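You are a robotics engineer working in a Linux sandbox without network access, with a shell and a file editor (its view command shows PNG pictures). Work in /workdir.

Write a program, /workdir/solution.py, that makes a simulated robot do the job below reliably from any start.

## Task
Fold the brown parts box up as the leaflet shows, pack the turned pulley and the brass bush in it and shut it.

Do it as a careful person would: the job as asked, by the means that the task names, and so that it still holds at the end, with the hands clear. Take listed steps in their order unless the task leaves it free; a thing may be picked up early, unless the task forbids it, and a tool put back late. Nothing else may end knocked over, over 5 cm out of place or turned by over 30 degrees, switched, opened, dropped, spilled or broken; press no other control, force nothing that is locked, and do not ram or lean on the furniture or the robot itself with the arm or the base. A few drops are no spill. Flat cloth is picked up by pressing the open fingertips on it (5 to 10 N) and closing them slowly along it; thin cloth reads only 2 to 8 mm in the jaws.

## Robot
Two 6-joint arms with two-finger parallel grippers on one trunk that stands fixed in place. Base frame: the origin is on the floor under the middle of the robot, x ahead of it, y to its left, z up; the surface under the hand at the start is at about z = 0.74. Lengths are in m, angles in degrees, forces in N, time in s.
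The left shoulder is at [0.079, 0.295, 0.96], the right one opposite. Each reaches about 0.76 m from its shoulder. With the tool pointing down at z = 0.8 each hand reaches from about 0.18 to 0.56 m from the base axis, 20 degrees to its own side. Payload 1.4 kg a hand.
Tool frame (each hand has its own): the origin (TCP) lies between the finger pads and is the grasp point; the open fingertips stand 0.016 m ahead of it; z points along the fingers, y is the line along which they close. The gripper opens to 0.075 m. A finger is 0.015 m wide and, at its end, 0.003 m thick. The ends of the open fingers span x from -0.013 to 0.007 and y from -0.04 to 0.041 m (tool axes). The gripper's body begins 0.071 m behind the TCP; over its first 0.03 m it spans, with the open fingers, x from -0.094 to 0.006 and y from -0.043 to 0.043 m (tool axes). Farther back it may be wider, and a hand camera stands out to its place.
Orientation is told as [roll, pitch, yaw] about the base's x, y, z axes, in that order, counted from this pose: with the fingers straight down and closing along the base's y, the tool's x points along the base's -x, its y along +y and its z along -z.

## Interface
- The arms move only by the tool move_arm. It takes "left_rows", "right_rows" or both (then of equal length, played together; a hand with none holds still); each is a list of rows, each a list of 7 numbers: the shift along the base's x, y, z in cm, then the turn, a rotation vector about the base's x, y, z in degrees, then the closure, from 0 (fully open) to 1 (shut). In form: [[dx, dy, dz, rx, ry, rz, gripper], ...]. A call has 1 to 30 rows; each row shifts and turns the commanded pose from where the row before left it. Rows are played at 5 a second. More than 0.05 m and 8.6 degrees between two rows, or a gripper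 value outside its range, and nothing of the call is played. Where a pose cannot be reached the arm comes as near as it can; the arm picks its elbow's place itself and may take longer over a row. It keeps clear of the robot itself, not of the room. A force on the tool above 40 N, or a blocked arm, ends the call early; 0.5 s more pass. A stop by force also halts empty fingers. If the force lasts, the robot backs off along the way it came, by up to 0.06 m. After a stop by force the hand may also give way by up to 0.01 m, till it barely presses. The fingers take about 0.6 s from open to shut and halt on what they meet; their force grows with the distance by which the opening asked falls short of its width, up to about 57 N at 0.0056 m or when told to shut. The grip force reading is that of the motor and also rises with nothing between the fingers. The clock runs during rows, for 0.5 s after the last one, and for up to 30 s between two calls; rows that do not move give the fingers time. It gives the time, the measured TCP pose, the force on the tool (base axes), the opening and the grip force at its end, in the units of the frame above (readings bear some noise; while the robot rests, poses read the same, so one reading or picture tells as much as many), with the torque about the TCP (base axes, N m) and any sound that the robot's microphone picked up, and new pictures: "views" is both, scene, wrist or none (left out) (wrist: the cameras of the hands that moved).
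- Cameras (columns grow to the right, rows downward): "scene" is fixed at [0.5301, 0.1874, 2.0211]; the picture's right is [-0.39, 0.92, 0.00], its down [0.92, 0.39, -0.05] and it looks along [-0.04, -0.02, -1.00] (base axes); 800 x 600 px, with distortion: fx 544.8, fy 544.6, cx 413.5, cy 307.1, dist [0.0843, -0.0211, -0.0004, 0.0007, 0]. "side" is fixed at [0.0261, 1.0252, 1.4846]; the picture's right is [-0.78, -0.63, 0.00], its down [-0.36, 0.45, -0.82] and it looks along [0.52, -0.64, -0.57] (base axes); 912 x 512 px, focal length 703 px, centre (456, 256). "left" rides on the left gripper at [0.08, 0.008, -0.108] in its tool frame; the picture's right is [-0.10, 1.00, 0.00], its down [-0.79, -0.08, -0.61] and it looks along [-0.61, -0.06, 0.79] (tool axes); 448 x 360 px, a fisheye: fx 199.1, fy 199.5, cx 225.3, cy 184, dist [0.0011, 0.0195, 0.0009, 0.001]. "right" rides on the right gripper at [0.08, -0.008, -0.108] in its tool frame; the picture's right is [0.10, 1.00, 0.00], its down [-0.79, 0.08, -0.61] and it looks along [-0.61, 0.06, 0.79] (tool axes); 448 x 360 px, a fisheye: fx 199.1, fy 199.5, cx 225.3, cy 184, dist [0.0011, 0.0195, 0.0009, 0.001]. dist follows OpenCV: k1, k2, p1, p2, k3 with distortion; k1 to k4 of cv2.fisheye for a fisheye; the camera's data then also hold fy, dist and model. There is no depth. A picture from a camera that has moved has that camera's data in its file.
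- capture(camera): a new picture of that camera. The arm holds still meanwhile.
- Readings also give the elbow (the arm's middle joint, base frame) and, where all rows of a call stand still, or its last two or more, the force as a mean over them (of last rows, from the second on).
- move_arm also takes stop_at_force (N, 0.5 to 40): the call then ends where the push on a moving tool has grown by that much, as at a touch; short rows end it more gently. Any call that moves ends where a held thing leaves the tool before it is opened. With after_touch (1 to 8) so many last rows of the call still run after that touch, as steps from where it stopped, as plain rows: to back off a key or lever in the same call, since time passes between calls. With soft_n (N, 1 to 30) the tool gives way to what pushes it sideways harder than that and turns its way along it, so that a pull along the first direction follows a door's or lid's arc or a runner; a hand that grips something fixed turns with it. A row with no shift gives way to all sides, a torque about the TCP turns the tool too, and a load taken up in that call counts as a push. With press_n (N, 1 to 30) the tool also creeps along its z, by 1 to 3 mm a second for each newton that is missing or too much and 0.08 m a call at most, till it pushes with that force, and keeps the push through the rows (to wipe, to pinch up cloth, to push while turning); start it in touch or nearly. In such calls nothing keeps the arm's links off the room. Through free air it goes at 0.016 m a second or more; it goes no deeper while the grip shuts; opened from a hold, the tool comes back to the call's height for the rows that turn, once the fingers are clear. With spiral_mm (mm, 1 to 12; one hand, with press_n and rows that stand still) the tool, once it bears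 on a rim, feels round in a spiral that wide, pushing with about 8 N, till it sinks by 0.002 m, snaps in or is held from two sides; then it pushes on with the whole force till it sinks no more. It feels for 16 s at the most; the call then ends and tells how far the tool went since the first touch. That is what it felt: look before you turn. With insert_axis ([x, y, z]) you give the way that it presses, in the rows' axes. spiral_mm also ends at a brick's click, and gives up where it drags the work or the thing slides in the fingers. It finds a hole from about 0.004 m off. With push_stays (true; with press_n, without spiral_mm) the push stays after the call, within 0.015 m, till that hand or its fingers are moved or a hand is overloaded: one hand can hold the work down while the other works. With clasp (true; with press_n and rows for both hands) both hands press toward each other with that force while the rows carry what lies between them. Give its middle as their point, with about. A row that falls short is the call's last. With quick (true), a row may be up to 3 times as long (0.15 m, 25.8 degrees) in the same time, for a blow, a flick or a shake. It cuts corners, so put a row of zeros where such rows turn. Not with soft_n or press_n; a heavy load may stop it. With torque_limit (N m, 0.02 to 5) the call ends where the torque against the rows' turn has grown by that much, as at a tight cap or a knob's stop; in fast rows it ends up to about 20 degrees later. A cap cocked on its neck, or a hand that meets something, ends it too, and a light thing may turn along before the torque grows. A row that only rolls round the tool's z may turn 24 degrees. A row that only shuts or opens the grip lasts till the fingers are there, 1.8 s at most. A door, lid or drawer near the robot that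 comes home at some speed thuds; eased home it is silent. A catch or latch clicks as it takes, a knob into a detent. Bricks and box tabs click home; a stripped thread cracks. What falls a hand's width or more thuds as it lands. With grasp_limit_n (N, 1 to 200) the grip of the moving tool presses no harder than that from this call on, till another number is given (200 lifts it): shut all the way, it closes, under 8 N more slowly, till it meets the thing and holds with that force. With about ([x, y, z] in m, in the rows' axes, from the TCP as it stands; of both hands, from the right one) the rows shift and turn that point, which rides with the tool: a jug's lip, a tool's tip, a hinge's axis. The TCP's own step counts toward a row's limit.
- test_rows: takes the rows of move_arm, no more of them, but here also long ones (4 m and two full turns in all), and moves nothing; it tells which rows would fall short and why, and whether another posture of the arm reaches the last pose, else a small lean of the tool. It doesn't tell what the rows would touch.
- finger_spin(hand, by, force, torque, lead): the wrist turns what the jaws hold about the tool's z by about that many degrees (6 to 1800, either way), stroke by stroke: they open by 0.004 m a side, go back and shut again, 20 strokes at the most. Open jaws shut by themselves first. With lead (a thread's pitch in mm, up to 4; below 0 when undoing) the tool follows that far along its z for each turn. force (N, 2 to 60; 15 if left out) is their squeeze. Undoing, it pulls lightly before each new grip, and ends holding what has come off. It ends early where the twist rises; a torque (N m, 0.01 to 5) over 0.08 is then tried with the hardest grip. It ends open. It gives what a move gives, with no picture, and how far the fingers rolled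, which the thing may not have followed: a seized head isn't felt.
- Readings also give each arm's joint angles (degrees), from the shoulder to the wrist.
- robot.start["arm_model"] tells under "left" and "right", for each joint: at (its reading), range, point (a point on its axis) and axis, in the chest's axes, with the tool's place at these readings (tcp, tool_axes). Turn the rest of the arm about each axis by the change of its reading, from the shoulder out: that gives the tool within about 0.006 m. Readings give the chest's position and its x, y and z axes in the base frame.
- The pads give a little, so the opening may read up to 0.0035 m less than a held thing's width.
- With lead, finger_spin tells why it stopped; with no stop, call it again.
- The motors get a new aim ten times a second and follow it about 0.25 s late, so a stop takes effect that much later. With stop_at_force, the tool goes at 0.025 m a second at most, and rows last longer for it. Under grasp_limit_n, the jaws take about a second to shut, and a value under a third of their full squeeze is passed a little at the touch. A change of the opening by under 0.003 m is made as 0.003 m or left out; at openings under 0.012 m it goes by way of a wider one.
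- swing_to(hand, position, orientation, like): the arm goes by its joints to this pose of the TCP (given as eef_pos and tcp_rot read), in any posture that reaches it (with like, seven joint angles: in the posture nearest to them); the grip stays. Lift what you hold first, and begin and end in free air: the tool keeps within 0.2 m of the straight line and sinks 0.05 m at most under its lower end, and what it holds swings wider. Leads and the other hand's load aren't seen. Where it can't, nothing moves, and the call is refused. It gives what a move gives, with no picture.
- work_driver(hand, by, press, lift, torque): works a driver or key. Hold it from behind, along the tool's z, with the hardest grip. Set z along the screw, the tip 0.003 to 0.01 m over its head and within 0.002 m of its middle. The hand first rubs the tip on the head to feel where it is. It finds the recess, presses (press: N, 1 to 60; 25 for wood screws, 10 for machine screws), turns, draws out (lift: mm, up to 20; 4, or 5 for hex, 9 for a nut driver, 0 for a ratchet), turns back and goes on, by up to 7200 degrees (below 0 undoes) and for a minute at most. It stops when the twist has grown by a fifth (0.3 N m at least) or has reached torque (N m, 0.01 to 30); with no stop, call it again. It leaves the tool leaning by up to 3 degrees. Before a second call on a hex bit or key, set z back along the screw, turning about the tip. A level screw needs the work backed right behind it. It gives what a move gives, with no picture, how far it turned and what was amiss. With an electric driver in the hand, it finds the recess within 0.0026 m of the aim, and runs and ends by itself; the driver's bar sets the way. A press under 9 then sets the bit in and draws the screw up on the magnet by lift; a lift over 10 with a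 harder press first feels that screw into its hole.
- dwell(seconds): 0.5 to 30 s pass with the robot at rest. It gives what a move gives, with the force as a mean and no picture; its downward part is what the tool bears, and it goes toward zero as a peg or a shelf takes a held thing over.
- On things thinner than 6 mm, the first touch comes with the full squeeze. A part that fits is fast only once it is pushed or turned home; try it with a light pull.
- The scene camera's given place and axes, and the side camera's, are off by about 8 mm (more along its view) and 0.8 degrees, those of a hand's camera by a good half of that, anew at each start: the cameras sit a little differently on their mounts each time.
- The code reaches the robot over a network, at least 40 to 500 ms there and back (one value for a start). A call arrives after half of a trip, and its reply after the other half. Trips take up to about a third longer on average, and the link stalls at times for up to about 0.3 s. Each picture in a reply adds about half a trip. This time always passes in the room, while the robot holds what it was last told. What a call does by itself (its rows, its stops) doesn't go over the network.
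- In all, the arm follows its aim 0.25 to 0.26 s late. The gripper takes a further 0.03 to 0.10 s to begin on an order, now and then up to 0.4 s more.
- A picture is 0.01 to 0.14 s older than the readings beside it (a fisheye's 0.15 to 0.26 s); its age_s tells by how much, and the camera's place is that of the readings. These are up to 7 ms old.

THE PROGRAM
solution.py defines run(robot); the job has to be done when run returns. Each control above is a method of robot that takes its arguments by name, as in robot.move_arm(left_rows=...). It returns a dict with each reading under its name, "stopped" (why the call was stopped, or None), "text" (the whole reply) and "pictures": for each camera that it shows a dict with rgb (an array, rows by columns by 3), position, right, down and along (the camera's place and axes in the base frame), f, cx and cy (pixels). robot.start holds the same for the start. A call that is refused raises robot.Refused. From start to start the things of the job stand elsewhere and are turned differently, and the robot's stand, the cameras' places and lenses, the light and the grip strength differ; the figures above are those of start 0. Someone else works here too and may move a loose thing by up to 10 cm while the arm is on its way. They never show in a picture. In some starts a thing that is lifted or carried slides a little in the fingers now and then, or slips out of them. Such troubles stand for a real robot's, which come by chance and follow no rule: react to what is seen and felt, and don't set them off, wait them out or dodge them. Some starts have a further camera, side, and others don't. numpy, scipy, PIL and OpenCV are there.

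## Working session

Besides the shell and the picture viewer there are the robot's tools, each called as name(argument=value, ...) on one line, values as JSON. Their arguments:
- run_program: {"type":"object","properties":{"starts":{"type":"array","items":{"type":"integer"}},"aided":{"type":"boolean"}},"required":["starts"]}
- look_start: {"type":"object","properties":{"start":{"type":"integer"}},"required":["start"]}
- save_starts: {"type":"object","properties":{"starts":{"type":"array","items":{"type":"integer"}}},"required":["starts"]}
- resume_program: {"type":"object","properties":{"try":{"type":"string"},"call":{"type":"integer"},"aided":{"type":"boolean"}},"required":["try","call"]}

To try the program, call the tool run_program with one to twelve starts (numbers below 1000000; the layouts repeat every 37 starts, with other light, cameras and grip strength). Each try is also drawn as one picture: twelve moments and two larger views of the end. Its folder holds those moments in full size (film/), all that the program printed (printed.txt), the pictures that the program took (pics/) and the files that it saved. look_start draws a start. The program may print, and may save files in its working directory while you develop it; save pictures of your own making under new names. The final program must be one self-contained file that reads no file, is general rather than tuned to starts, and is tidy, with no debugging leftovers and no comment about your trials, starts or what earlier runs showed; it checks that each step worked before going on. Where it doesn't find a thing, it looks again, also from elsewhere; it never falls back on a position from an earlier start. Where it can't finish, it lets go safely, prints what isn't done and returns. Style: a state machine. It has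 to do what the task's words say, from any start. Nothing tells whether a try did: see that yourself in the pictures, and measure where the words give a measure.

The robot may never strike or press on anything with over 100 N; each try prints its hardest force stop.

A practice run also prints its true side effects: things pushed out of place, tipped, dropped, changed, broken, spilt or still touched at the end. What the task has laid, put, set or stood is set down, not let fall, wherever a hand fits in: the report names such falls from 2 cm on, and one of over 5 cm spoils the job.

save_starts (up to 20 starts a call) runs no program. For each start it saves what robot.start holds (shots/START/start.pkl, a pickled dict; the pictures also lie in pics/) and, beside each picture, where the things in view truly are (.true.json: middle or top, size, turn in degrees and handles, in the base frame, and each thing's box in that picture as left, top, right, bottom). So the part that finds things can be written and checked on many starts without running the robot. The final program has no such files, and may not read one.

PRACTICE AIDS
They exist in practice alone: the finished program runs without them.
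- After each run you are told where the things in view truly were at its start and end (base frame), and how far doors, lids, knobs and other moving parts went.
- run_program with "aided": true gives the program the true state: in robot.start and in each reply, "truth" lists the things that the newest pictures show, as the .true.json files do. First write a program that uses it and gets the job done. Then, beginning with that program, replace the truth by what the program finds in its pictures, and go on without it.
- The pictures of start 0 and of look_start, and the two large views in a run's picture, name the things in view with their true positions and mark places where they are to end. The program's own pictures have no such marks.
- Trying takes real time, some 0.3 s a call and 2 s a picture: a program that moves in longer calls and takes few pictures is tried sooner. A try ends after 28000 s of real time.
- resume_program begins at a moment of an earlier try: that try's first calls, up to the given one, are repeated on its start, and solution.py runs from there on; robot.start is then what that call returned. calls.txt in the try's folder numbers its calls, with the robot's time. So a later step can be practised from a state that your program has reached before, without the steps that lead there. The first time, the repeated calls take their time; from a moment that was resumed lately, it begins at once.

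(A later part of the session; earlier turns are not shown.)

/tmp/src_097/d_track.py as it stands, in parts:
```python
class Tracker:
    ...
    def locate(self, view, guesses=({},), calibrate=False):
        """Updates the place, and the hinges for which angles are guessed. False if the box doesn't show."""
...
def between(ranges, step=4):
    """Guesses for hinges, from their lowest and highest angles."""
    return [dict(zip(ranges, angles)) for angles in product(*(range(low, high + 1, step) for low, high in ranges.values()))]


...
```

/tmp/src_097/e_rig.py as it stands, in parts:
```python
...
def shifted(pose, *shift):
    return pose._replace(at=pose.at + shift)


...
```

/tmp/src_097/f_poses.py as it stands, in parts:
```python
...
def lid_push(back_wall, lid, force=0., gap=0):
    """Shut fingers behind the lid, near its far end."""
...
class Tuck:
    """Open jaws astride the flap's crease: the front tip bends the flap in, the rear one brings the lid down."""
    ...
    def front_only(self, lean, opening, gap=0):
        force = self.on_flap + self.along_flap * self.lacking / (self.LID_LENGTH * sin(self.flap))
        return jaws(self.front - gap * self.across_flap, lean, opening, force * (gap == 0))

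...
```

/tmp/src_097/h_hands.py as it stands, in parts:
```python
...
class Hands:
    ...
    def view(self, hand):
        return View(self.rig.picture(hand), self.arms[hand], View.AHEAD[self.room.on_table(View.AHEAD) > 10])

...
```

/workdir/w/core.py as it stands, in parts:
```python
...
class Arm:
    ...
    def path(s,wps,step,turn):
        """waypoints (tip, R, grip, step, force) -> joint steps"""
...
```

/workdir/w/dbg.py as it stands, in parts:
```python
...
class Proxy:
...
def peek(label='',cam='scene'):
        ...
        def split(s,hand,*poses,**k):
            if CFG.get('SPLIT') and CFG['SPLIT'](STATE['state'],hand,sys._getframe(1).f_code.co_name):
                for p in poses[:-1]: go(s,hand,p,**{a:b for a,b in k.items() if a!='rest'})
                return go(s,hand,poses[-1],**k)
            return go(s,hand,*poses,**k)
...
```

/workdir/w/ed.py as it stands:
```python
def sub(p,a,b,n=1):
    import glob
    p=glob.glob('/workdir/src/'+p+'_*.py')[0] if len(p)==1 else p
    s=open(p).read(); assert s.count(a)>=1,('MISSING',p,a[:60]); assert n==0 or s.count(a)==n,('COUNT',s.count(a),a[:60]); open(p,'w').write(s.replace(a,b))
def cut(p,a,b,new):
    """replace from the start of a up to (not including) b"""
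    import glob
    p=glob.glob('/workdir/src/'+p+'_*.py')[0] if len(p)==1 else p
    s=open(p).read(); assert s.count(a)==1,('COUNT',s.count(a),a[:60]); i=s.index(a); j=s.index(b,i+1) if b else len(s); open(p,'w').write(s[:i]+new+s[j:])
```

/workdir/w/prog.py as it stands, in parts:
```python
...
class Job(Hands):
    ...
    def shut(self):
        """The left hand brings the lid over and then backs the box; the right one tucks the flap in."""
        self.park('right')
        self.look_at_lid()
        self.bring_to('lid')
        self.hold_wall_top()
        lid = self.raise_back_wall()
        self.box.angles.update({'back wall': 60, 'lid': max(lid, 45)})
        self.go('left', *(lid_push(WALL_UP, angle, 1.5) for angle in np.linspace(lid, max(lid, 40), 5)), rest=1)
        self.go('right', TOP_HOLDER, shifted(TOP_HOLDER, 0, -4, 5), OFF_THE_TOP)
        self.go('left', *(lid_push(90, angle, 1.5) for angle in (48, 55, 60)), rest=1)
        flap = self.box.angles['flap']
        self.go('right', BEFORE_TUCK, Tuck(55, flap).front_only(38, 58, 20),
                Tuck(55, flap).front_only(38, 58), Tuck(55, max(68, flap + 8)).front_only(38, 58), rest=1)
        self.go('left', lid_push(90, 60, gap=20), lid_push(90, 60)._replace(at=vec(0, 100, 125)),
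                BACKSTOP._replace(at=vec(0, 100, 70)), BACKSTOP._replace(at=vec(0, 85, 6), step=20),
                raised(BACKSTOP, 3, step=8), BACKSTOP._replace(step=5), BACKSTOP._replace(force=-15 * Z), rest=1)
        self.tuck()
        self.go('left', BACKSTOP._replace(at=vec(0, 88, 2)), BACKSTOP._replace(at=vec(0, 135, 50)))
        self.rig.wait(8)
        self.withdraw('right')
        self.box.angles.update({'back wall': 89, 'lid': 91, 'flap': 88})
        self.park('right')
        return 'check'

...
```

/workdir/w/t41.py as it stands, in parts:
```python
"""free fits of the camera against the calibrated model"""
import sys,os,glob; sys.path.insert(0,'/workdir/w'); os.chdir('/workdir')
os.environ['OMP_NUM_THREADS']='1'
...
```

```bash
cd /workdir && grep -n "===== flap" -A14 runs/097_start18/out.txt | cut -c1-210; grep -h "TRUE fold_over.* fl[0-9]" runs/097_start*/out.txt | cut -c1-100;  cat > w/cfg.py <<'E'
TRACE='raise_back_wall tuck'.split()
PEEK='raise_back_wall tuck'.split()
GO=('shut',); PEEKGO=('shut',); ROT=True
CAM='side'
RESUME='/workdir/runs/097_start18/s_588.pkl'
STOP='check'
E
ls runs/097_start18/pics | grep side | head -2
```

```text
144: 477 1188.1 ===== flap
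145- 477 1188.1 carry_box [355.0 -65.0 0.0]
146- 480 1198.5  locate v84 r OK  m111 c0.01 s0.00 [283.6 0.1 -89.8] mv [0.7 -0.4 0.1] err [-5.4 -0.9 -0.5]
147- 487 1215.7  locate v85 r OK  m160 c0.00 s0.00 [356.7 -63.8 0.4] mv [1.7 1.2 0.4] err [-9.3 0.2 -0.3]
148- 487 1215.7 fold_over left flap
149- 490 1221.8  locate v86 r OK  m136 c0.01 s0.00 [357.7 -63.1 0.5] mv [1.0 0.8 0.1] err [-8.3 0.9 -0.2]
150- 493 1229.9  locate v87 l OK  m84 c0.01 s0.00 [359.9 -64.1 0.6] mv [2.2 -1.0 0.1] err [-6.1 -0.1 -0.1]
151- 493 1229.9  poke left flap 33 14
152- 504 1253.0   TRUE poke [366.0 -64.0 0.7]  fl11
153- 513 1284.9  locate v88 l OK  m178 c0.00 s0.00 [358.9 -64.5 0.7] mv [-1.0 -0.5 0.1] err [-7.1 -0.5 0.0] | fl45 | T fl48
154- 514 1284.9  TRUE fold_over   fl48
155- 514 1284.9 ===== back_wall
156- 517 1293.9 locate v89 r OK  m157 c0.00 s0.00 [358.1 -65.2 0.3] mv [-0.8 -0.6 -0.4] err [-7.9 -1.2 -0.3]
157- 520 1301.4 locate v90 l OK  m115 c0.01 s0.00 [357.6 -63.6 0.4] mv [-0.4 1.6 0.1] err [-8.4 0.4 -0.1]
158- 527 1325.5 raise_back_wall
 458  995.4  TRUE fold_over   fl52
 440 1013.2  TRUE fold_over   fl52
 467 1111.6  TRUE fold_over   fl51
 456 1038.5  TRUE fold_over   fl51
 455 1043.7  TRUE fold_over   fl52
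 457 1017.8  TRUE fold_over   fl52
 514 1284.9  TRUE fold_over   fl48
 460 1026.6  TRUE fold_over   fl54
 456 1002.5  TRUE fold_over   fl51
 456 1114.3  TRUE fold_over   fl53
 459 1070.9  TRUE fold_over   fl49
 485 1038.7  TRUE fold_over   fl50
000_side.json
000_side.png
```

resume_program(try="097_start18", call=588, aided=true)

```text
start 18: the program ran to its end; ended at 1611 s after 83 calls; force stops 1, the hardest at 40 N; side effects: none; picture: runs/098_start18/film.png
truly, at the start (base frame, m): brown parts box middle [0.385, 0.255, 0.741], turned -164.0 degrees; turned pulley middle [0.253, -0.077, 0.748], turned 53.0 degrees; brown parts box inside top [0.385, 0.254, 0.743], turned -164.0 degrees; brass bush middle [0.377, -0.155, 0.749], turned -50.0 degrees; brown parts box right lid wing middle [0.331, 0.053, 0.741], turned to 0.0 degrees (shut 90.0, open 0.0); brown parts box right back ear middle [0.293, 0.138, 0.741], turned to 0.0 degrees (shut 90.0, open 0.0); brown parts box lid flap middle [0.456, 0.008, 0.741], turned to -0.0 degrees (shut 90.0, open 0.0); brown parts box right front ear middle [0.245, 0.306, 0.741], turned to -0.0 degrees (shut 90.0, open 0.0); brown parts box right side middle [0.269, 0.222, 0.741], turned to -0.0 degrees (shut 90.0, open 0.0); brown parts box lid middle [0.434, 0.086, 0.741], turned to -0.0 degrees (shut 90.0, open 0.0); brown parts box front wall middle [0.36, 0.342, 0.741], turned to -0.0 degrees (shut 90.0, open 0.0); brown parts box wall top middle [0.351, 0.373, 0.741], turned to -0.0 degrees (shut 90.0, open 0.0); brown parts box inner wall middle [0.342, 0.404, 0.741], turned to -0.0 degrees (shut 90.0, open 0.0); brown parts box back wall middle [0.41, 0.168, 0.741], turned to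 -0.0 degrees (shut 90.0, open 0.0); brown parts box left front ear middle [0.476, 0.373, 0.741], turned to -0.0 degrees (shut 90.0, open 0.0); brown parts box left side middle [0.501, 0.289, 0.741], turned to -0.0 degrees (shut 90.0, open 0.0)
truly, at the end (base frame, m): brown parts box middle [0.367, -0.063, 0.741], turned 1.0 degrees; turned pulley middle [0.325, -0.065, 0.751], turned -22.0 degrees; brown parts box inside top [0.367, -0.062, 0.743], turned 1.0 degrees; brass bush middle [0.39, -0.062, 0.752], turned -64.0 degrees; brown parts box back wall middle [0.366, -0.001, 0.771], turned to 87.8 degrees (shut 90.0, open 0.0); brown parts box left back ear middle [0.304, -0.006, 0.771], turned to 89.5 degrees (shut 90.0, open 0.0); brown parts box lid middle [0.367, -0.056, 0.8], turned to 92.0 degrees (shut 90.0, open 0.0); brown parts box left lid wing middle [0.284, -0.06, 0.779], turned to 101.4 degrees (shut 90.0, open 0.0); brown parts box left side middle [0.275, -0.064, 0.771], turned to 89.3 degrees (shut 90.0, open 0.0); brown parts box right side middle [0.459, -0.062, 0.771], turned to 89.7 degrees (shut 90.0, open 0.0); brown parts box lid flap middle [0.368, -0.114, 0.775], turned to 87.8 degrees (shut 90.0, open 0.0); brown parts box inner wall middle [0.368, -0.118, 0.771], turned to 90.2 degrees (shut 90.0, open 0.0); brown parts box wall top middle [0.368, -0.122, 0.8], turned to 89.1 degrees (shut 90.0, open 0.0); brown parts box front wall middle [0.368, -0.125, 0.771], turned to 89.5 degrees (shut 90.0, open 0.0)
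truly, parts that move: brown parts box right lid wing turns from 90 (shut) to 0 (open) degrees: 0 at the start, 0 to 167.1 on the way, 98.7 at the end; brown parts box right back ear turns from 90 (shut) to 0 (open) degrees: 0 at the start, -30.9 to 147.8 on the way, 89.5 at the end; brown parts box lid flap turns from 90 (shut) to 0 (open) degrees: -0 at the start, -0 to 100.5 on the way, 87.8 at the end; brown parts box right front ear turns from 90 (shut) to 0 (open) degrees: -0 at the start, -30.9 to 139.4 on the way, 90.1 at the end; brown parts box right side turns from 90 (shut) to 0 (open) degrees: -0 at the start, -0 to 147.7 on the way, 89.7 at the end; brown parts box lid turns from 90 (shut) to 0 (open) degrees: -0 at the start, -0.1 to 92 on the way, 92 at the end; brown parts box front wall turns from 90 (shut) to 0 (open) degrees: -0 at the start, -0.2 to 90.9 on the way, 89.5 at the end; brown parts box wall top turns from 90 (shut) to 0 (open) degrees: -0 at the start, -0 to 97.1 on the way, 89.1 at the end
shut: stopped in row 21 (left hand): the force on the tool passed its limit at 40 N (the readings are from after the stop); the commanded pose is now the measured one
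The box is folded, packed and shut.
```

```bash
cd /workdir && cat runs/098_start18/out.txt | cut -c1-190
```

```text
 588 1450.4 ===== shut
 591 1465.8 locate v1 l OK  m166 c0.05 s0.00 [359.1 -57.9 -0.6] mv [0.9 1.0 -0.3] err [-6.9 1.1 -0.6] | bw38 l2 | T bw39
 594 1474.6 locate v2 r OK  m163 c0.07 s0.02 [358.1 -58.8 0.0] mv [-1.0 -0.9 0.6] err [-7.9 0.2 0.0]
 595 1478.9  go r [0.0 -57.5 61.0] miss [-2.9 -1.8 -2.6] rot [-0.5 0.2 0.2] op 0.0 /45 F [0.5 -5.9 24.0]
 596 1478.9  TRUE  [366.0 -59.0 0.0]  ls89 rs90 lfe91 rfe90 lbe88 rbe88 fw90 wt80 iw99 bw39 lw102
 596 1478.9 raise_back_wall
 598 1484.0   go l [0.0 198.8 66.8] miss [-0.4 2.1 -4.0] rot [0.5 -0.3 -0.1] op 0.0 /45 F [2.0 0.2 -1.4]
 599 1484.0   TRUE    fl47 rw100
 600 1488.4   go l [0.0 67.8 151.2] miss [-1.0 2.0 -5.5] rot [0.7 0.1 -0.2] op 0.0 /45 F [-2.4 1.4 0.0]
 601 1488.4   TRUE    bw84 l5
 602 1488.4  TRUE raise_back_wall   lbe89 rbe89
 603 1492.3  go l [0.0 13.4 129.4] miss [-1.2 6.8 -8.8] rot [2.1 0.5 0.4] op 0.0 /45 F [0.0 3.2 1.8]
 604 1492.3  TRUE    lbe90 bw90 l34
 605 1495.9  go r [0.0 -160.0 70.0] miss [5.6 -0.4 1.0] rot [-0.2 -0.4 -1.0] op 0.0 /46 F [-1.2 -0.1 0.3]
 606 1495.9  TRUE  [367.0 -66.0 0.3]  l30
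 607 1498.4  go l [0.0 -8.5 104.1] miss [-0.9 2.3 -1.7] rot [0.8 0.3 -0.0] op 0.0 /46 F [0.0 1.3 1.2]
 608 1498.4  TRUE    l54
 609 1504.0  go r [0.0 -30.2 129.2] miss [-1.3 -4.0 -1.8] rot [-1.0 0.3 -0.4] op 58.0 /0 F [0.2 -1.2 2.2]
 610 1504.0  TRUE    bw86 l62 fl60
 611 1509.4  STOPPED stopped in row 21 (left hand): the force on the tool passed its limit at 40 N (the readings are from after the stop); the commanded pose is now the measured one
 611 1509.4 SETBACK stopped in row 21 (left hand): the force on the tool passed its limit at 40 N (the readings are from after the stop); the commanded pose is now the measured one @ enter:1
 612 1509.4 TRUE setback   bw84 l65
 620 1524.0 ===== shut
 623 1528.6 locate v3 l OK  m107 c0.08 s0.00 [357.2 -63.0 0.1] mv [-0.9 -4.2 0.1] err [-9.8 3.0 -0.3] | bw51 l32 | T bw47 l35
 626 1537.2 locate v4 r OK  m133 c0.05 s0.00 [358.6 -65.9 0.2] mv [1.4 -2.9 0.1] err [-8.4 0.1 -0.1]
 627 1541.6  go r [0.0 -57.5 61.0] miss [-3.5 0.9 -2.4] rot [0.3 0.7 0.4] op 0.0 /41 F [0.7 -4.1 23.3]
 628 1541.6  TRUE    lbe88 rbe88 wt86 iw93 bw47 l35 fl48
 628 1541.6 raise_back_wall
 630 1546.7   go l [0.0 134.9 122.8] miss [-0.3 2.0 -0.7] rot [0.2 -0.2 -0.2] op 0.0 /0 F [-2.1 0.9 0.4]
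 631 1546.7   TRUE    wt89 iw90
 632 1550.3   go l [0.0 22.7 136.5] miss [-1.7 2.5 -1.2] rot [0.1 0.4 -0.3] op 0.0 /0 F [-2.4 1.8 0.9]
 633 1550.3   TRUE    lbe89 rbe89 bw77 l45
 634 1550.3  TRUE raise_back_wall   
 635 1553.4  go l [0.0 13.4 129.4] miss [-0.5 1.5 -1.4] rot [0.2 0.2 -0.1] op 0.0 /0 F [1.0 1.1 1.3]
 636 1553.4  TRUE    bw79 l50
 637 1557.1  go r [0.0 -160.0 70.0] miss [2.9 1.7 0.2] rot [0.2 -0.2 -1.0] op 0.0 /42 F [-1.8 0.0 -0.2]
 638 1557.1  TRUE    fw90
 639 1559.5  go l [0.0 -8.5 104.1] miss [-0.7 1.1 -0.4] rot [0.3 0.1 -0.1] op 0.0 /0 F [-0.2 0.4 2.7]
 640 1559.5  TRUE    bw88 l60
 641 1565.1  go r [0.0 -30.2 129.2] miss [-1.4 -2.5 -1.6] rot [-0.6 0.5 -0.2] op 57.4 /0 F [0.1 -0.6 1.4]
 642 1565.1  TRUE    l62 fl52
 643 1572.0  go l [0.0 62.0 0.0] miss [-3.2 3.2 -2.2] rot [0.9 0.1 -0.3] op 0.0 /0 F [-1.0 2.3 15.4]
 644 1572.0  TRUE    bw87 fl53
 644 1572.0 tuck
 645 1574.6   go r [0.0 -16.0 109.6] miss [-0.3 -1.2 2.5] rot [0.1 0.2 -0.2] op 41.7 /1 F [-2.0 -4.3 3.2]
 646 1574.6   TRUE  [367.0 -63.0 0.8]  bw84 fl91
 647 1576.7   go r [0.0 -15.0 100.4] miss [-0.4 -2.6 1.5] rot [-0.2 0.0 -0.1] op 36.9 /1 F [-2.4 -4.0 2.1]
 648 1576.7   TRUE    l65 fl98
 649 1578.7   go r [0.0 -19.1 88.7] miss [-1.0 -6.3 1.4] rot [-1.6 0.1 -0.3] op 36.9 /1 F [1.8 -3.5 3.3]
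 650 1578.7   TRUE    bw85 l70 fl94
 651 1581.2   go r [0.0 -20.9 78.1] miss [-1.1 -5.2 -0.3] rot [-0.7 -0.1 -0.1] op 37.5 /2 F [0.9 -2.5 2.4]
 652 1581.2   TRUE    l76 fl100
 653 1582.9   go r [0.0 -22.0 75.8] miss [-1.2 -4.2 -0.6] rot [-1.0 -0.0 0.0] op 40.6 /1 F [-0.6 -3.1 2.9]
 654 1582.9   TRUE    bw86 l77 fl99
 655 1584.8   go r [0.0 -22.8 74.9] miss [-1.2 -4.1 -0.7] rot [-0.3 0.1 -0.1] op 40.9 /2 F [-2.2 -3.2 2.1]
 656 1584.8   TRUE    fl97
 657 1587.1   go r [0.0 -25.4 73.9] miss [-1.0 -2.7 -2.3] rot [-0.6 0.2 0.0] op 43.3 /0 F [-0.6 -1.2 1.4]
 658 1587.1   TRUE    l80 fl96
 659 1588.9   go r [0.0 -28.4 73.0] miss [-1.1 -1.2 -1.5] rot [0.1 0.1 0.1] op 46.4 /1 F [-1.6 -1.0 1.4]
 660 1588.9   TRUE    
 661 1590.7   go r [0.0 -30.6 72.6] miss [-1.0 0.2 -0.7] rot [0.6 0.3 -0.0] op 46.4 /0 F [-2.7 -1.7 1.9]
 662 1590.7   TRUE    l82
 663 1593.0   go r [0.0 -34.4 62.5] miss [-0.2 0.9 -1.8] rot [0.4 0.3 0.3] op 42.1 /0 F [-2.3 -0.1 6.6]
 664 1593.0   TRUE    bw88 l92 fl88 lw101
 665 1593.0  TRUE tuck   
 666 1596.5  go l [0.0 135.0 50.0] miss [6.4 -1.3 0.7] rot [-0.2 -1.1 0.2] op 0.0 /0 F [2.2 0.1 -0.2]
 667 1596.5  TRUE    
 670 1610.5 ===== check
 671 1610.5 TRUE stop   
 671 1610.5 END setbacks {'shut': 1} real 140 s cpu 16 s
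```

```bash
cd /workdir && cat > w/cfg.py <<'E'
RESUME='/workdir/runs/097_start18/s_594.pkl'
def script(job,dbg):
    dbg.peek('now','side'); dbg.peek('now','scene'); dbg.peek('now','right')
    dbg.log(job.tip('left'),job.tip('right'),job.box.place)
E
```

```text
(no output)
```

resume_program(try="097_start18", call=603, aided=true)

```text
start 18: the program ran to its end; ended at 1500 s after 3 calls; force stops 0; side effects: pk box lid is still touched; pk box flap is still touched; picture: runs/099_start18/film.png
truly, at the start (base frame, m): brown parts box middle [0.385, 0.255, 0.741], turned -164.0 degrees; turned pulley middle [0.253, -0.077, 0.748], turned 53.0 degrees; brown parts box inside top [0.385, 0.254, 0.743], turned -164.0 degrees; brass bush middle [0.377, -0.155, 0.749], turned -50.0 degrees; brown parts box right lid wing middle [0.331, 0.053, 0.741], turned to 0.0 degrees (shut 90.0, open 0.0); brown parts box right back ear middle [0.293, 0.138, 0.741], turned to 0.0 degrees (shut 90.0, open 0.0); brown parts box lid flap middle [0.456, 0.008, 0.741], turned to -0.0 degrees (shut 90.0, open 0.0); brown parts box right front ear middle [0.245, 0.306, 0.741], turned to -0.0 degrees (shut 90.0, open 0.0); brown parts box right side middle [0.269, 0.222, 0.741], turned to -0.0 degrees (shut 90.0, open 0.0); brown parts box lid middle [0.434, 0.086, 0.741], turned to -0.0 degrees (shut 90.0, open 0.0); brown parts box front wall middle [0.36, 0.342, 0.741], turned to -0.0 degrees (shut 90.0, open 0.0); brown parts box wall top middle [0.351, 0.373, 0.741], turned to -0.0 degrees (shut 90.0, open 0.0); brown parts box inner wall middle [0.342, 0.404, 0.741], turned to -0.0 degrees (shut 90.0, open 0.0); brown parts box back wall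 middle [0.41, 0.168, 0.741], turned to -0.0 degrees (shut 90.0, open 0.0); brown parts box left front ear middle [0.476, 0.373, 0.741], turned to -0.0 degrees (shut 90.0, open 0.0); brown parts box left side middle [0.501, 0.289, 0.741], turned to -0.0 degrees (shut 90.0, open 0.0)
truly, at the end (base frame, m): brown parts box middle [0.367, -0.066, 0.741], turned 0.0 degrees; turned pulley middle [0.325, -0.066, 0.751], turned -22.0 degrees; brass bush middle [0.39, -0.064, 0.752], turned -64.0 degrees; brown parts box lid middle [0.367, -0.049, 0.828], turned to 63.7 degrees (shut 90.0, open 0.0); brown parts box lid flap middle [0.367, -0.119, 0.844], turned to 58.9 degrees (shut 90.0, open 0.0); brown parts box wall top middle [0.367, -0.124, 0.8], turned to 80.3 degrees (shut 90.0, open 0.0); brown parts box left lid wing middle [0.284, -0.062, 0.812], turned to 102.4 degrees (shut 90.0, open 0.0); brown parts box back wall middle [0.366, -0.002, 0.771], turned to 86.2 degrees (shut 90.0, open 0.0); brown parts box right lid wing middle [0.45, -0.062, 0.811], turned to 99.6 degrees (shut 90.0, open 0.0); brown parts box inner wall middle [0.367, -0.12, 0.772], turned to 98.9 degrees (shut 90.0, open 0.0); brown parts box left back ear middle [0.304, -0.007, 0.771], turned to 89.3 degrees (shut 90.0, open 0.0); brown parts box front wall middle [0.367, -0.127, 0.771], turned to 89.6 degrees (shut 90.0, open 0.0); brown parts box left side middle [0.275, -0.066, 0.771], turned to 88.8 degrees (shut 90.0, open 0.0); brown parts box right side middle [0.458, -0.065, 0.771], turned to 89.8 degrees (shut 90.0, open 0.0)
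truly, parts that move: brown parts box right lid wing turns from 90 (shut) to 0 (open) degrees: 0 at the start, 0 to 99.6 on the way, 99.6 at the end; brown parts box right back ear turns from 90 (shut) to 0 (open) degrees: 0 at the start, 0 to 90 on the way, 89.4 at the end; brown parts box lid flap turns from 90 (shut) to 0 (open) degrees: -0 at the start, -0 to 58.9 on the way, 58.9 at the end; brown parts box right front ear turns from 90 (shut) to 0 (open) degrees: -0 at the start, -0 to -0 on the way, -0 at the end; brown parts box right side turns from 90 (shut) to 0 (open) degrees: -0 at the start, -0 to 89.8 on the way, 89.8 at the end; brown parts box lid turns from 90 (shut) to 0 (open) degrees: -0 at the start, -0 to 63.7 on the way, 63.7 at the end; brown parts box front wall turns from 90 (shut) to 0 (open) degrees: -0 at the start, -0 to 90.5 on the way, 89.6 at the end; brown parts box wall top turns from 90 (shut) to 0 (open) degrees: -0 at the start, -0 to 80.3 on the way, 80.3 at the end
```

```bash
cd /workdir && cat runs/099_start18/out.txt | cut -c1-190; ls runs/099_start18/pics; python3 - <<'E'
import cv2,glob,numpy as np
s=cv2.imread(sorted(glob.glob('/workdir/runs/099_start18/pics/*side.png'))[-1]); r=cv2.imread(sorted(glob.glob('/workdir/runs/099_start18/pics/*right.png'))[-1])
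cv2.imwrite('/tmp/v.png',np.hstack([s,cv2.resize(r,(637,512))]))
E
```

```text
 595 1491.3 TRUE now [367.0 -66.0 0.3]  ls89 rs90 lbe89 rbe89 fw90 wt80 iw99 bw86 l64 fl59 lw102 rw100
 596 1491.3 TRUE now   
 597 1491.3 TRUE now   
 597 1491.3 [-1.2 -6.9 98.8] [-0.9 -34.4 128.2] [358.4 -58.9 0.1]
 597 1491.3 END setbacks {} real 15 s cpu 8 s
665_side.json
665_side.png
666_scene.json
666_scene.png
667_right.json
667_right.png
```

View /tmp/v.png

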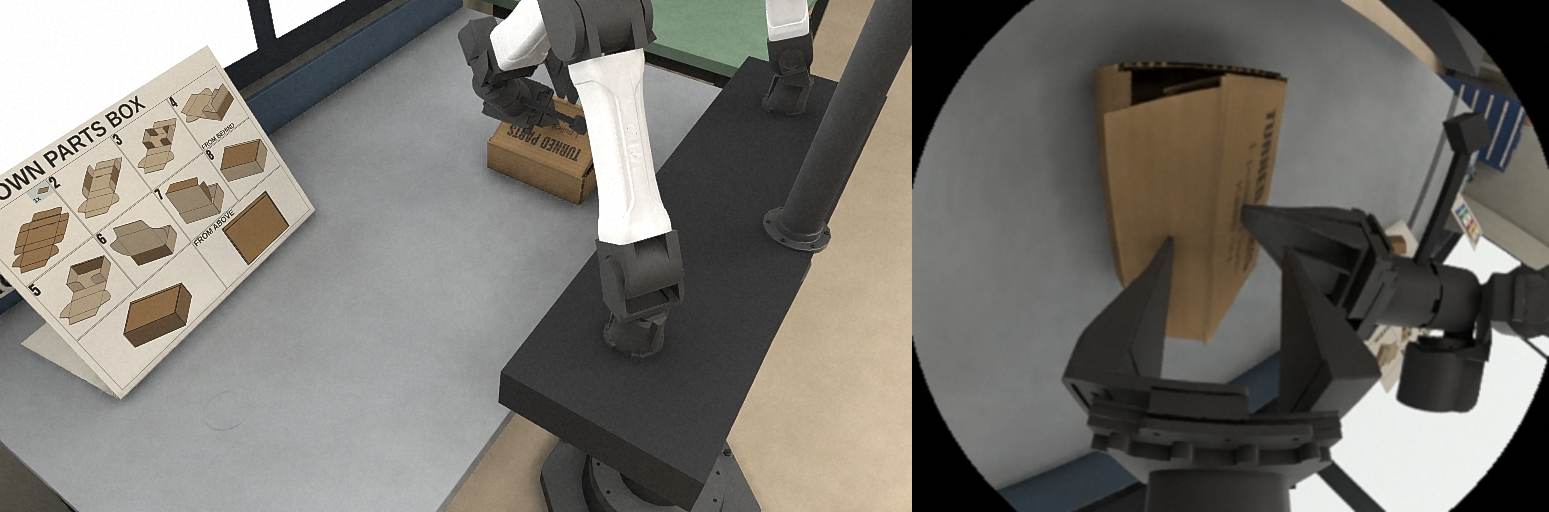

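```bash
cd /workdir && cat > /tmp/e4.py <<'E'
import sys; sys.path.insert(0,'/workdir/w')
from ed import *
cut('j',"        self.box.angles.update({'back wall': 60, 'lid': max(lid, 45)})","        self.go('left', lid_push(90, 60, gap=20)",'''        self.box.angles.update({'back wall': 60, 'lid': max(lid, 45)})
        self.go('left', *(lid_push(WALL_UP, angle, 1.5) for angle in np.linspace(lid, max(lid, 46), 6)), rest=1)
        self.go('left', lid_push(WALL_UP, max(lid, 38), .5), rest=1)
        self.go('right', TOP_HOLDER, shifted(TOP_HOLDER, 0, -4, 5), OFF_THE_TOP)
        self.go('left', *(lid_push(90, angle, 1.5) for angle in (48, 55, 60)), rest=1)
        self.box.angles.update({'back wall': 88, 'lid': 58})
        self.go('right', OFF_THE_TOP, rest=1)
        self.box.locate(self.view('right'), between({'lid': (48, 68), 'flap': (24, 64)}))
        self.go('right', BEFORE_TUCK, rest=3)
        self.box.locate(self.view('right'), between({'lid': (48, 68), 'flap': (24, 64)}))
        flap = self.box.angles['flap']
        self.go('right', Tuck(55, flap).front_only(38, 58, 20),
                Tuck(55, flap).front_only(38, 58), Tuck(55, max(68, flap + 8)).front_only(38, 58), rest=1)
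''')
E
python3 /tmp/e4.py && ./build && cat > w/cfg.py <<'E'
TRACE='raise_back_wall tuck'.split()
PEEK='raise_back_wall tuck'.split()
GO=('shut',); PEEKGO=('shut',)
CAM='scene'
RESUME='/workdir/runs/097_start18/s_588.pkl'
STOP='check'
E
```

```text
(no output)
```

resume_program(try="097_start18", call=588, aided=true)

```text
start 18: the program ran to its end; ended at 1557 s after 59 calls; force stops 0; side effects: none; picture: runs/100_start18/film.png
truly, at the start (base frame, m): brown parts box middle [0.385, 0.255, 0.741], turned -164.0 degrees; turned pulley middle [0.253, -0.077, 0.748], turned 53.0 degrees; brown parts box inside top [0.385, 0.254, 0.743], turned -164.0 degrees; brass bush middle [0.377, -0.155, 0.749], turned -50.0 degrees; brown parts box right lid wing middle [0.331, 0.053, 0.741], turned to 0.0 degrees (shut 90.0, open 0.0); brown parts box right back ear middle [0.293, 0.138, 0.741], turned to 0.0 degrees (shut 90.0, open 0.0); brown parts box lid flap middle [0.456, 0.008, 0.741], turned to -0.0 degrees (shut 90.0, open 0.0); brown parts box right front ear middle [0.245, 0.306, 0.741], turned to -0.0 degrees (shut 90.0, open 0.0); brown parts box right side middle [0.269, 0.222, 0.741], turned to -0.0 degrees (shut 90.0, open 0.0); brown parts box lid middle [0.434, 0.086, 0.741], turned to -0.0 degrees (shut 90.0, open 0.0); brown parts box front wall middle [0.36, 0.342, 0.741], turned to -0.0 degrees (shut 90.0, open 0.0); brown parts box wall top middle [0.351, 0.373, 0.741], turned to -0.0 degrees (shut 90.0, open 0.0); brown parts box inner wall middle [0.342, 0.404, 0.741], turned to -0.0 degrees (shut 90.0, open 0.0); brown parts box back wall middle [0.41, 0.168, 0.741], turned to -0.0 degrees (shut 90.0, open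 0.0); brown parts box left front ear middle [0.476, 0.373, 0.741], turned to -0.0 degrees (shut 90.0, open 0.0); brown parts box left side middle [0.501, 0.289, 0.741], turned to -0.0 degrees (shut 90.0, open 0.0)
truly, at the end (base frame, m): brown parts box middle [0.369, -0.061, 0.741], turned 0.0 degrees; turned pulley middle [0.327, -0.062, 0.751], turned -22.0 degrees; brown parts box inside top [0.369, -0.06, 0.743], turned 0.0 degrees; brass bush middle [0.391, -0.06, 0.752], turned -64.0 degrees; brown parts box back wall middle [0.368, 0.002, 0.771], turned to 87.8 degrees (shut 90.0, open 0.0); brown parts box left back ear middle [0.306, -0.003, 0.771], turned to 89.5 degrees (shut 90.0, open 0.0); brown parts box right back ear middle [0.43, -0.002, 0.771], turned to 89.5 degrees (shut 90.0, open 0.0); brown parts box lid middle [0.369, -0.054, 0.801], turned to 91.1 degrees (shut 90.0, open 0.0); brown parts box left lid wing middle [0.286, -0.058, 0.78], turned to 101.4 degrees (shut 90.0, open 0.0); brown parts box right lid wing middle [0.452, -0.057, 0.78], turned to 98.7 degrees (shut 90.0, open 0.0); brown parts box left side middle [0.277, -0.062, 0.771], turned to 89.2 degrees (shut 90.0, open 0.0); brown parts box right side middle [0.46, -0.061, 0.771], turned to 89.8 degrees (shut 90.0, open 0.0); brown parts box lid flap middle [0.369, -0.111, 0.777], turned to 88.6 degrees (shut 90.0, open 0.0); brown parts box inner wall middle [0.369, -0.116, 0.772], turned to 98.1 degrees (shut 90.0, open 0.0); brown parts box wall top middle [0.369, -0.12, 0.8], turned to 81.1 degrees (shut 90.0, open 0.0); brown parts box front wall middle [0.369, -0.123, 0.771], turned to 89.6 degrees (shut 90.0, open 0.0)
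truly, parts that move: brown parts box right lid wing turns from 90 (shut) to 0 (open) degrees: 0 at the start, 0 to 99.6 on the way, 98.7 at the end; brown parts box right back ear turns from 90 (shut) to 0 (open) degrees: 0 at the start, 0 to 90 on the way, 89.5 at the end; brown parts box lid flap turns from 90 (shut) to 0 (open) degrees: -0 at the start, -0 to 98.7 on the way, 88.6 at the end; brown parts box right front ear turns from 90 (shut) to 0 (open) degrees: -0 at the start, -0 to -0 on the way, -0 at the end; brown parts box right side turns from 90 (shut) to 0 (open) degrees: -0 at the start, -0 to 89.8 on the way, 89.8 at the end; brown parts box lid turns from 90 (shut) to 0 (open) degrees: -0 at the start, -0 to 91.1 on the way, 91.1 at the end; brown parts box front wall turns from 90 (shut) to 0 (open) degrees: -0 at the start, -0 to 90.5 on the way, 89.6 at the end; brown parts box wall top turns from 90 (shut) to 0 (open) degrees: -0 at the start, -0 to 81.1 on the way, 81.1 at the end
The box is folded, packed and shut.
```

```bash
cd /workdir && cat runs/100_start18/out.txt | cut -c1-190; python3 w/sv.py 100/3 100/4
```

```text
 588 1450.4 ===== shut
 591 1465.5 locate v1 l OK  m169 c0.05 s0.00 [359.3 -58.3 -0.6] mv [1.1 0.6 -0.4] err [-6.7 0.7 -0.6] | bw38 l2 | T bw39
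 594 1474.2 locate v2 r OK  m161 c0.07 s0.02 [358.3 -58.6 0.0] mv [-1.0 -0.3 0.7] err [-7.7 0.4 0.0]
 595 1478.5  go r [0.0 -57.5 61.0] miss [-2.7 -1.9 -2.2] op 0.0 /46 F [0.1 -5.8 23.9]
 596 1478.5  TRUE  [366.0 -59.0 0.0]  ls89 rs90 lbe88 rbe88 fw90 wt80 iw99 bw39 fl47 lw102 rw100
 596 1478.5 raise_back_wall
 598 1483.6   go l [0.0 199.0 66.2] miss [-0.0 2.3 -4.1] op 0.0 /45 F [2.0 0.7 -0.4]
 599 1483.6   TRUE    
 600 1488.0   go l [0.0 67.7 151.2] miss [-1.1 1.9 -5.6] op 0.0 /45 F [-2.0 2.4 0.9]
 601 1488.0   TRUE    lbe89 rbe89 bw84 l5
 602 1488.0  TRUE raise_back_wall   
 603 1491.3  go l [0.0 7.0 123.1] miss [-0.9 7.5 -8.1] op 0.0 /46 F [-0.2 2.0 1.1]
 604 1491.3  TRUE    lbe90 bw90 l40
 605 1493.0  go l [0.0 15.7 131.4] miss [-1.2 2.8 -9.9] op 0.0 /45 F [-1.3 1.6 -1.2]
 606 1493.0  TRUE    l34
 607 1496.7  go r [0.0 -160.0 70.0] miss [3.3 0.7 1.2] op 0.0 /46 F [-1.4 0.5 0.1]
 608 1496.7  TRUE    l33
 609 1499.1  go l [0.0 -8.5 104.1] miss [0.4 2.6 -3.3] op 0.0 /46 F [-0.3 1.3 1.8]
 610 1499.1  TRUE  [368.0 -64.0 -0.6]  l56
 611 1500.9  go r [0.0 -160.0 70.0] miss [-0.0 -0.9 1.6] op 0.0 /46 F [-1.4 1.1 1.1]
 612 1500.9  TRUE    
 613 1500.9 locate v3 r OK  m128 c0.00 s0.03 [358.7 -65.0 -0.7] mv [0.4 -6.4 -0.8] err [-9.3 -1.0 -0.1] | l58 fl49 | T l56 fl47
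 614 1505.2  go r [0.0 -117.0 148.0] miss [-0.5 -1.3 0.7] op 57.9 /0 F [0.0 -0.9 -1.5]
 615 1505.2  TRUE    
 616 1505.2 locate v4 r OK  m93 c0.01 s0.00 [358.7 -64.5 -0.9] mv [-0.1 0.5 -0.2] err [-9.3 -0.5 -0.4] | l61 fl41 | T l57 fl47
 617 1511.5  go r [0.0 -30.2 129.2] miss [-1.2 -2.9 -0.9] op 58.0 /0 F [-0.3 -2.0 2.5]
 618 1511.5  TRUE    bw89 l60 fl57
 619 1518.3  go l [0.0 62.0 0.0] miss [-2.9 4.8 -3.2] op 0.0 /45 F [-0.4 3.6 20.3]
 620 1518.3  TRUE    bw88 l61
 620 1518.3 tuck
 621 1520.9   go r [0.0 -16.0 109.6] miss [0.3 0.0 1.4] op 42.1 /0 F [-1.4 -3.9 2.0]
 622 1520.9   TRUE  [368.0 -59.0 0.5]  bw84 l64 fl89
 623 1522.9   go r [0.0 -15.6 101.0] miss [0.2 -2.0 0.9] op 37.4 /0 F [-1.4 -4.2 2.9]
 624 1522.9   TRUE    l65 fl92
 625 1524.9   go r [0.0 -19.7 89.3] miss [-0.3 -4.7 3.2] op 37.4 /1 F [1.4 -2.9 4.4]
 626 1524.9   TRUE    bw85 l69 fl90
 627 1526.9   go r [0.0 -22.0 77.5] miss [-0.6 -3.6 12.7] op 37.5 /2 F [1.0 -7.8 13.4]
 628 1526.9   TRUE    fl91
 629 1528.7   go r [0.0 -23.3 71.4] miss [0.2 -0.7 5.2] op 40.8 /2 F [1.0 -3.2 4.0]
 630 1528.7   TRUE    bw86 l77 fl99
 631 1530.5   go r [0.0 -24.1 70.5] miss [0.7 -2.0 0.0] op 40.6 /1 F [-1.9 -3.1 3.3]
 632 1530.5   TRUE    l80 fl96
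 633 1533.0   go r [0.0 -26.7 69.5] miss [0.8 1.2 -0.8] op 43.9 /0 F [-2.4 -0.3 1.7]
 634 1533.0   TRUE    l82
 635 1534.8   go r [0.0 -29.7 68.6] miss [1.2 4.6 -0.9] op 46.9 /0 F [-1.8 0.5 2.2]
 636 1534.8   TRUE    
 637 1536.6   go r [0.0 -31.9 68.1] miss [1.3 5.3 0.1] op 47.1 /1 F [-1.9 0.7 2.5]
 638 1536.6   TRUE    l84 fl94
 639 1539.0   go r [0.0 -34.4 62.5] miss [2.3 3.5 -0.7] op 42.9 /0 F [-1.6 0.3 5.4]
 640 1539.0   TRUE  [369.0 -61.0 0.5]  bw88 l91 fl89 lw101
 641 1539.0  TRUE tuck   
 642 1542.2  go l [0.0 135.0 50.0] miss [4.1 -0.3 -3.0] op 0.0 /46 F [1.5 -0.6 0.3]
 643 1542.2  TRUE    
 646 1556.4 ===== check
 647 1556.4 TRUE stop   
 647 1556.4 END setbacks {} real 106 s cpu 14 s
100/3 True 128 0.00 [358.7 -65.0 -0.7] ls86 lfe80 lbe85 rs85 rfe78 rbe85 wt82 fw89 iw98 lw98 rw95 fl49 bw88 l58 | T ls89 rs90 lbe90 rbe90 fw90 wt80 iw99 bw90 l56 fl47 lw102 rw100 cam [-84.9 -235.7 163.0]
100/4 True 93 0.01 [358.7 -64.5 -0.9] ls84 lfe80 lbe85 rs84 rfe80 rbe85 wt82 fw90 iw98 lw98 rw95 fl41 bw89 l61 | T ls89 rs90 lbe90 rbe90 fw90 wt80 iw99 bw90 l57 fl47 lw102 rw100 cam [-88.4 -198.9 239.3]
```

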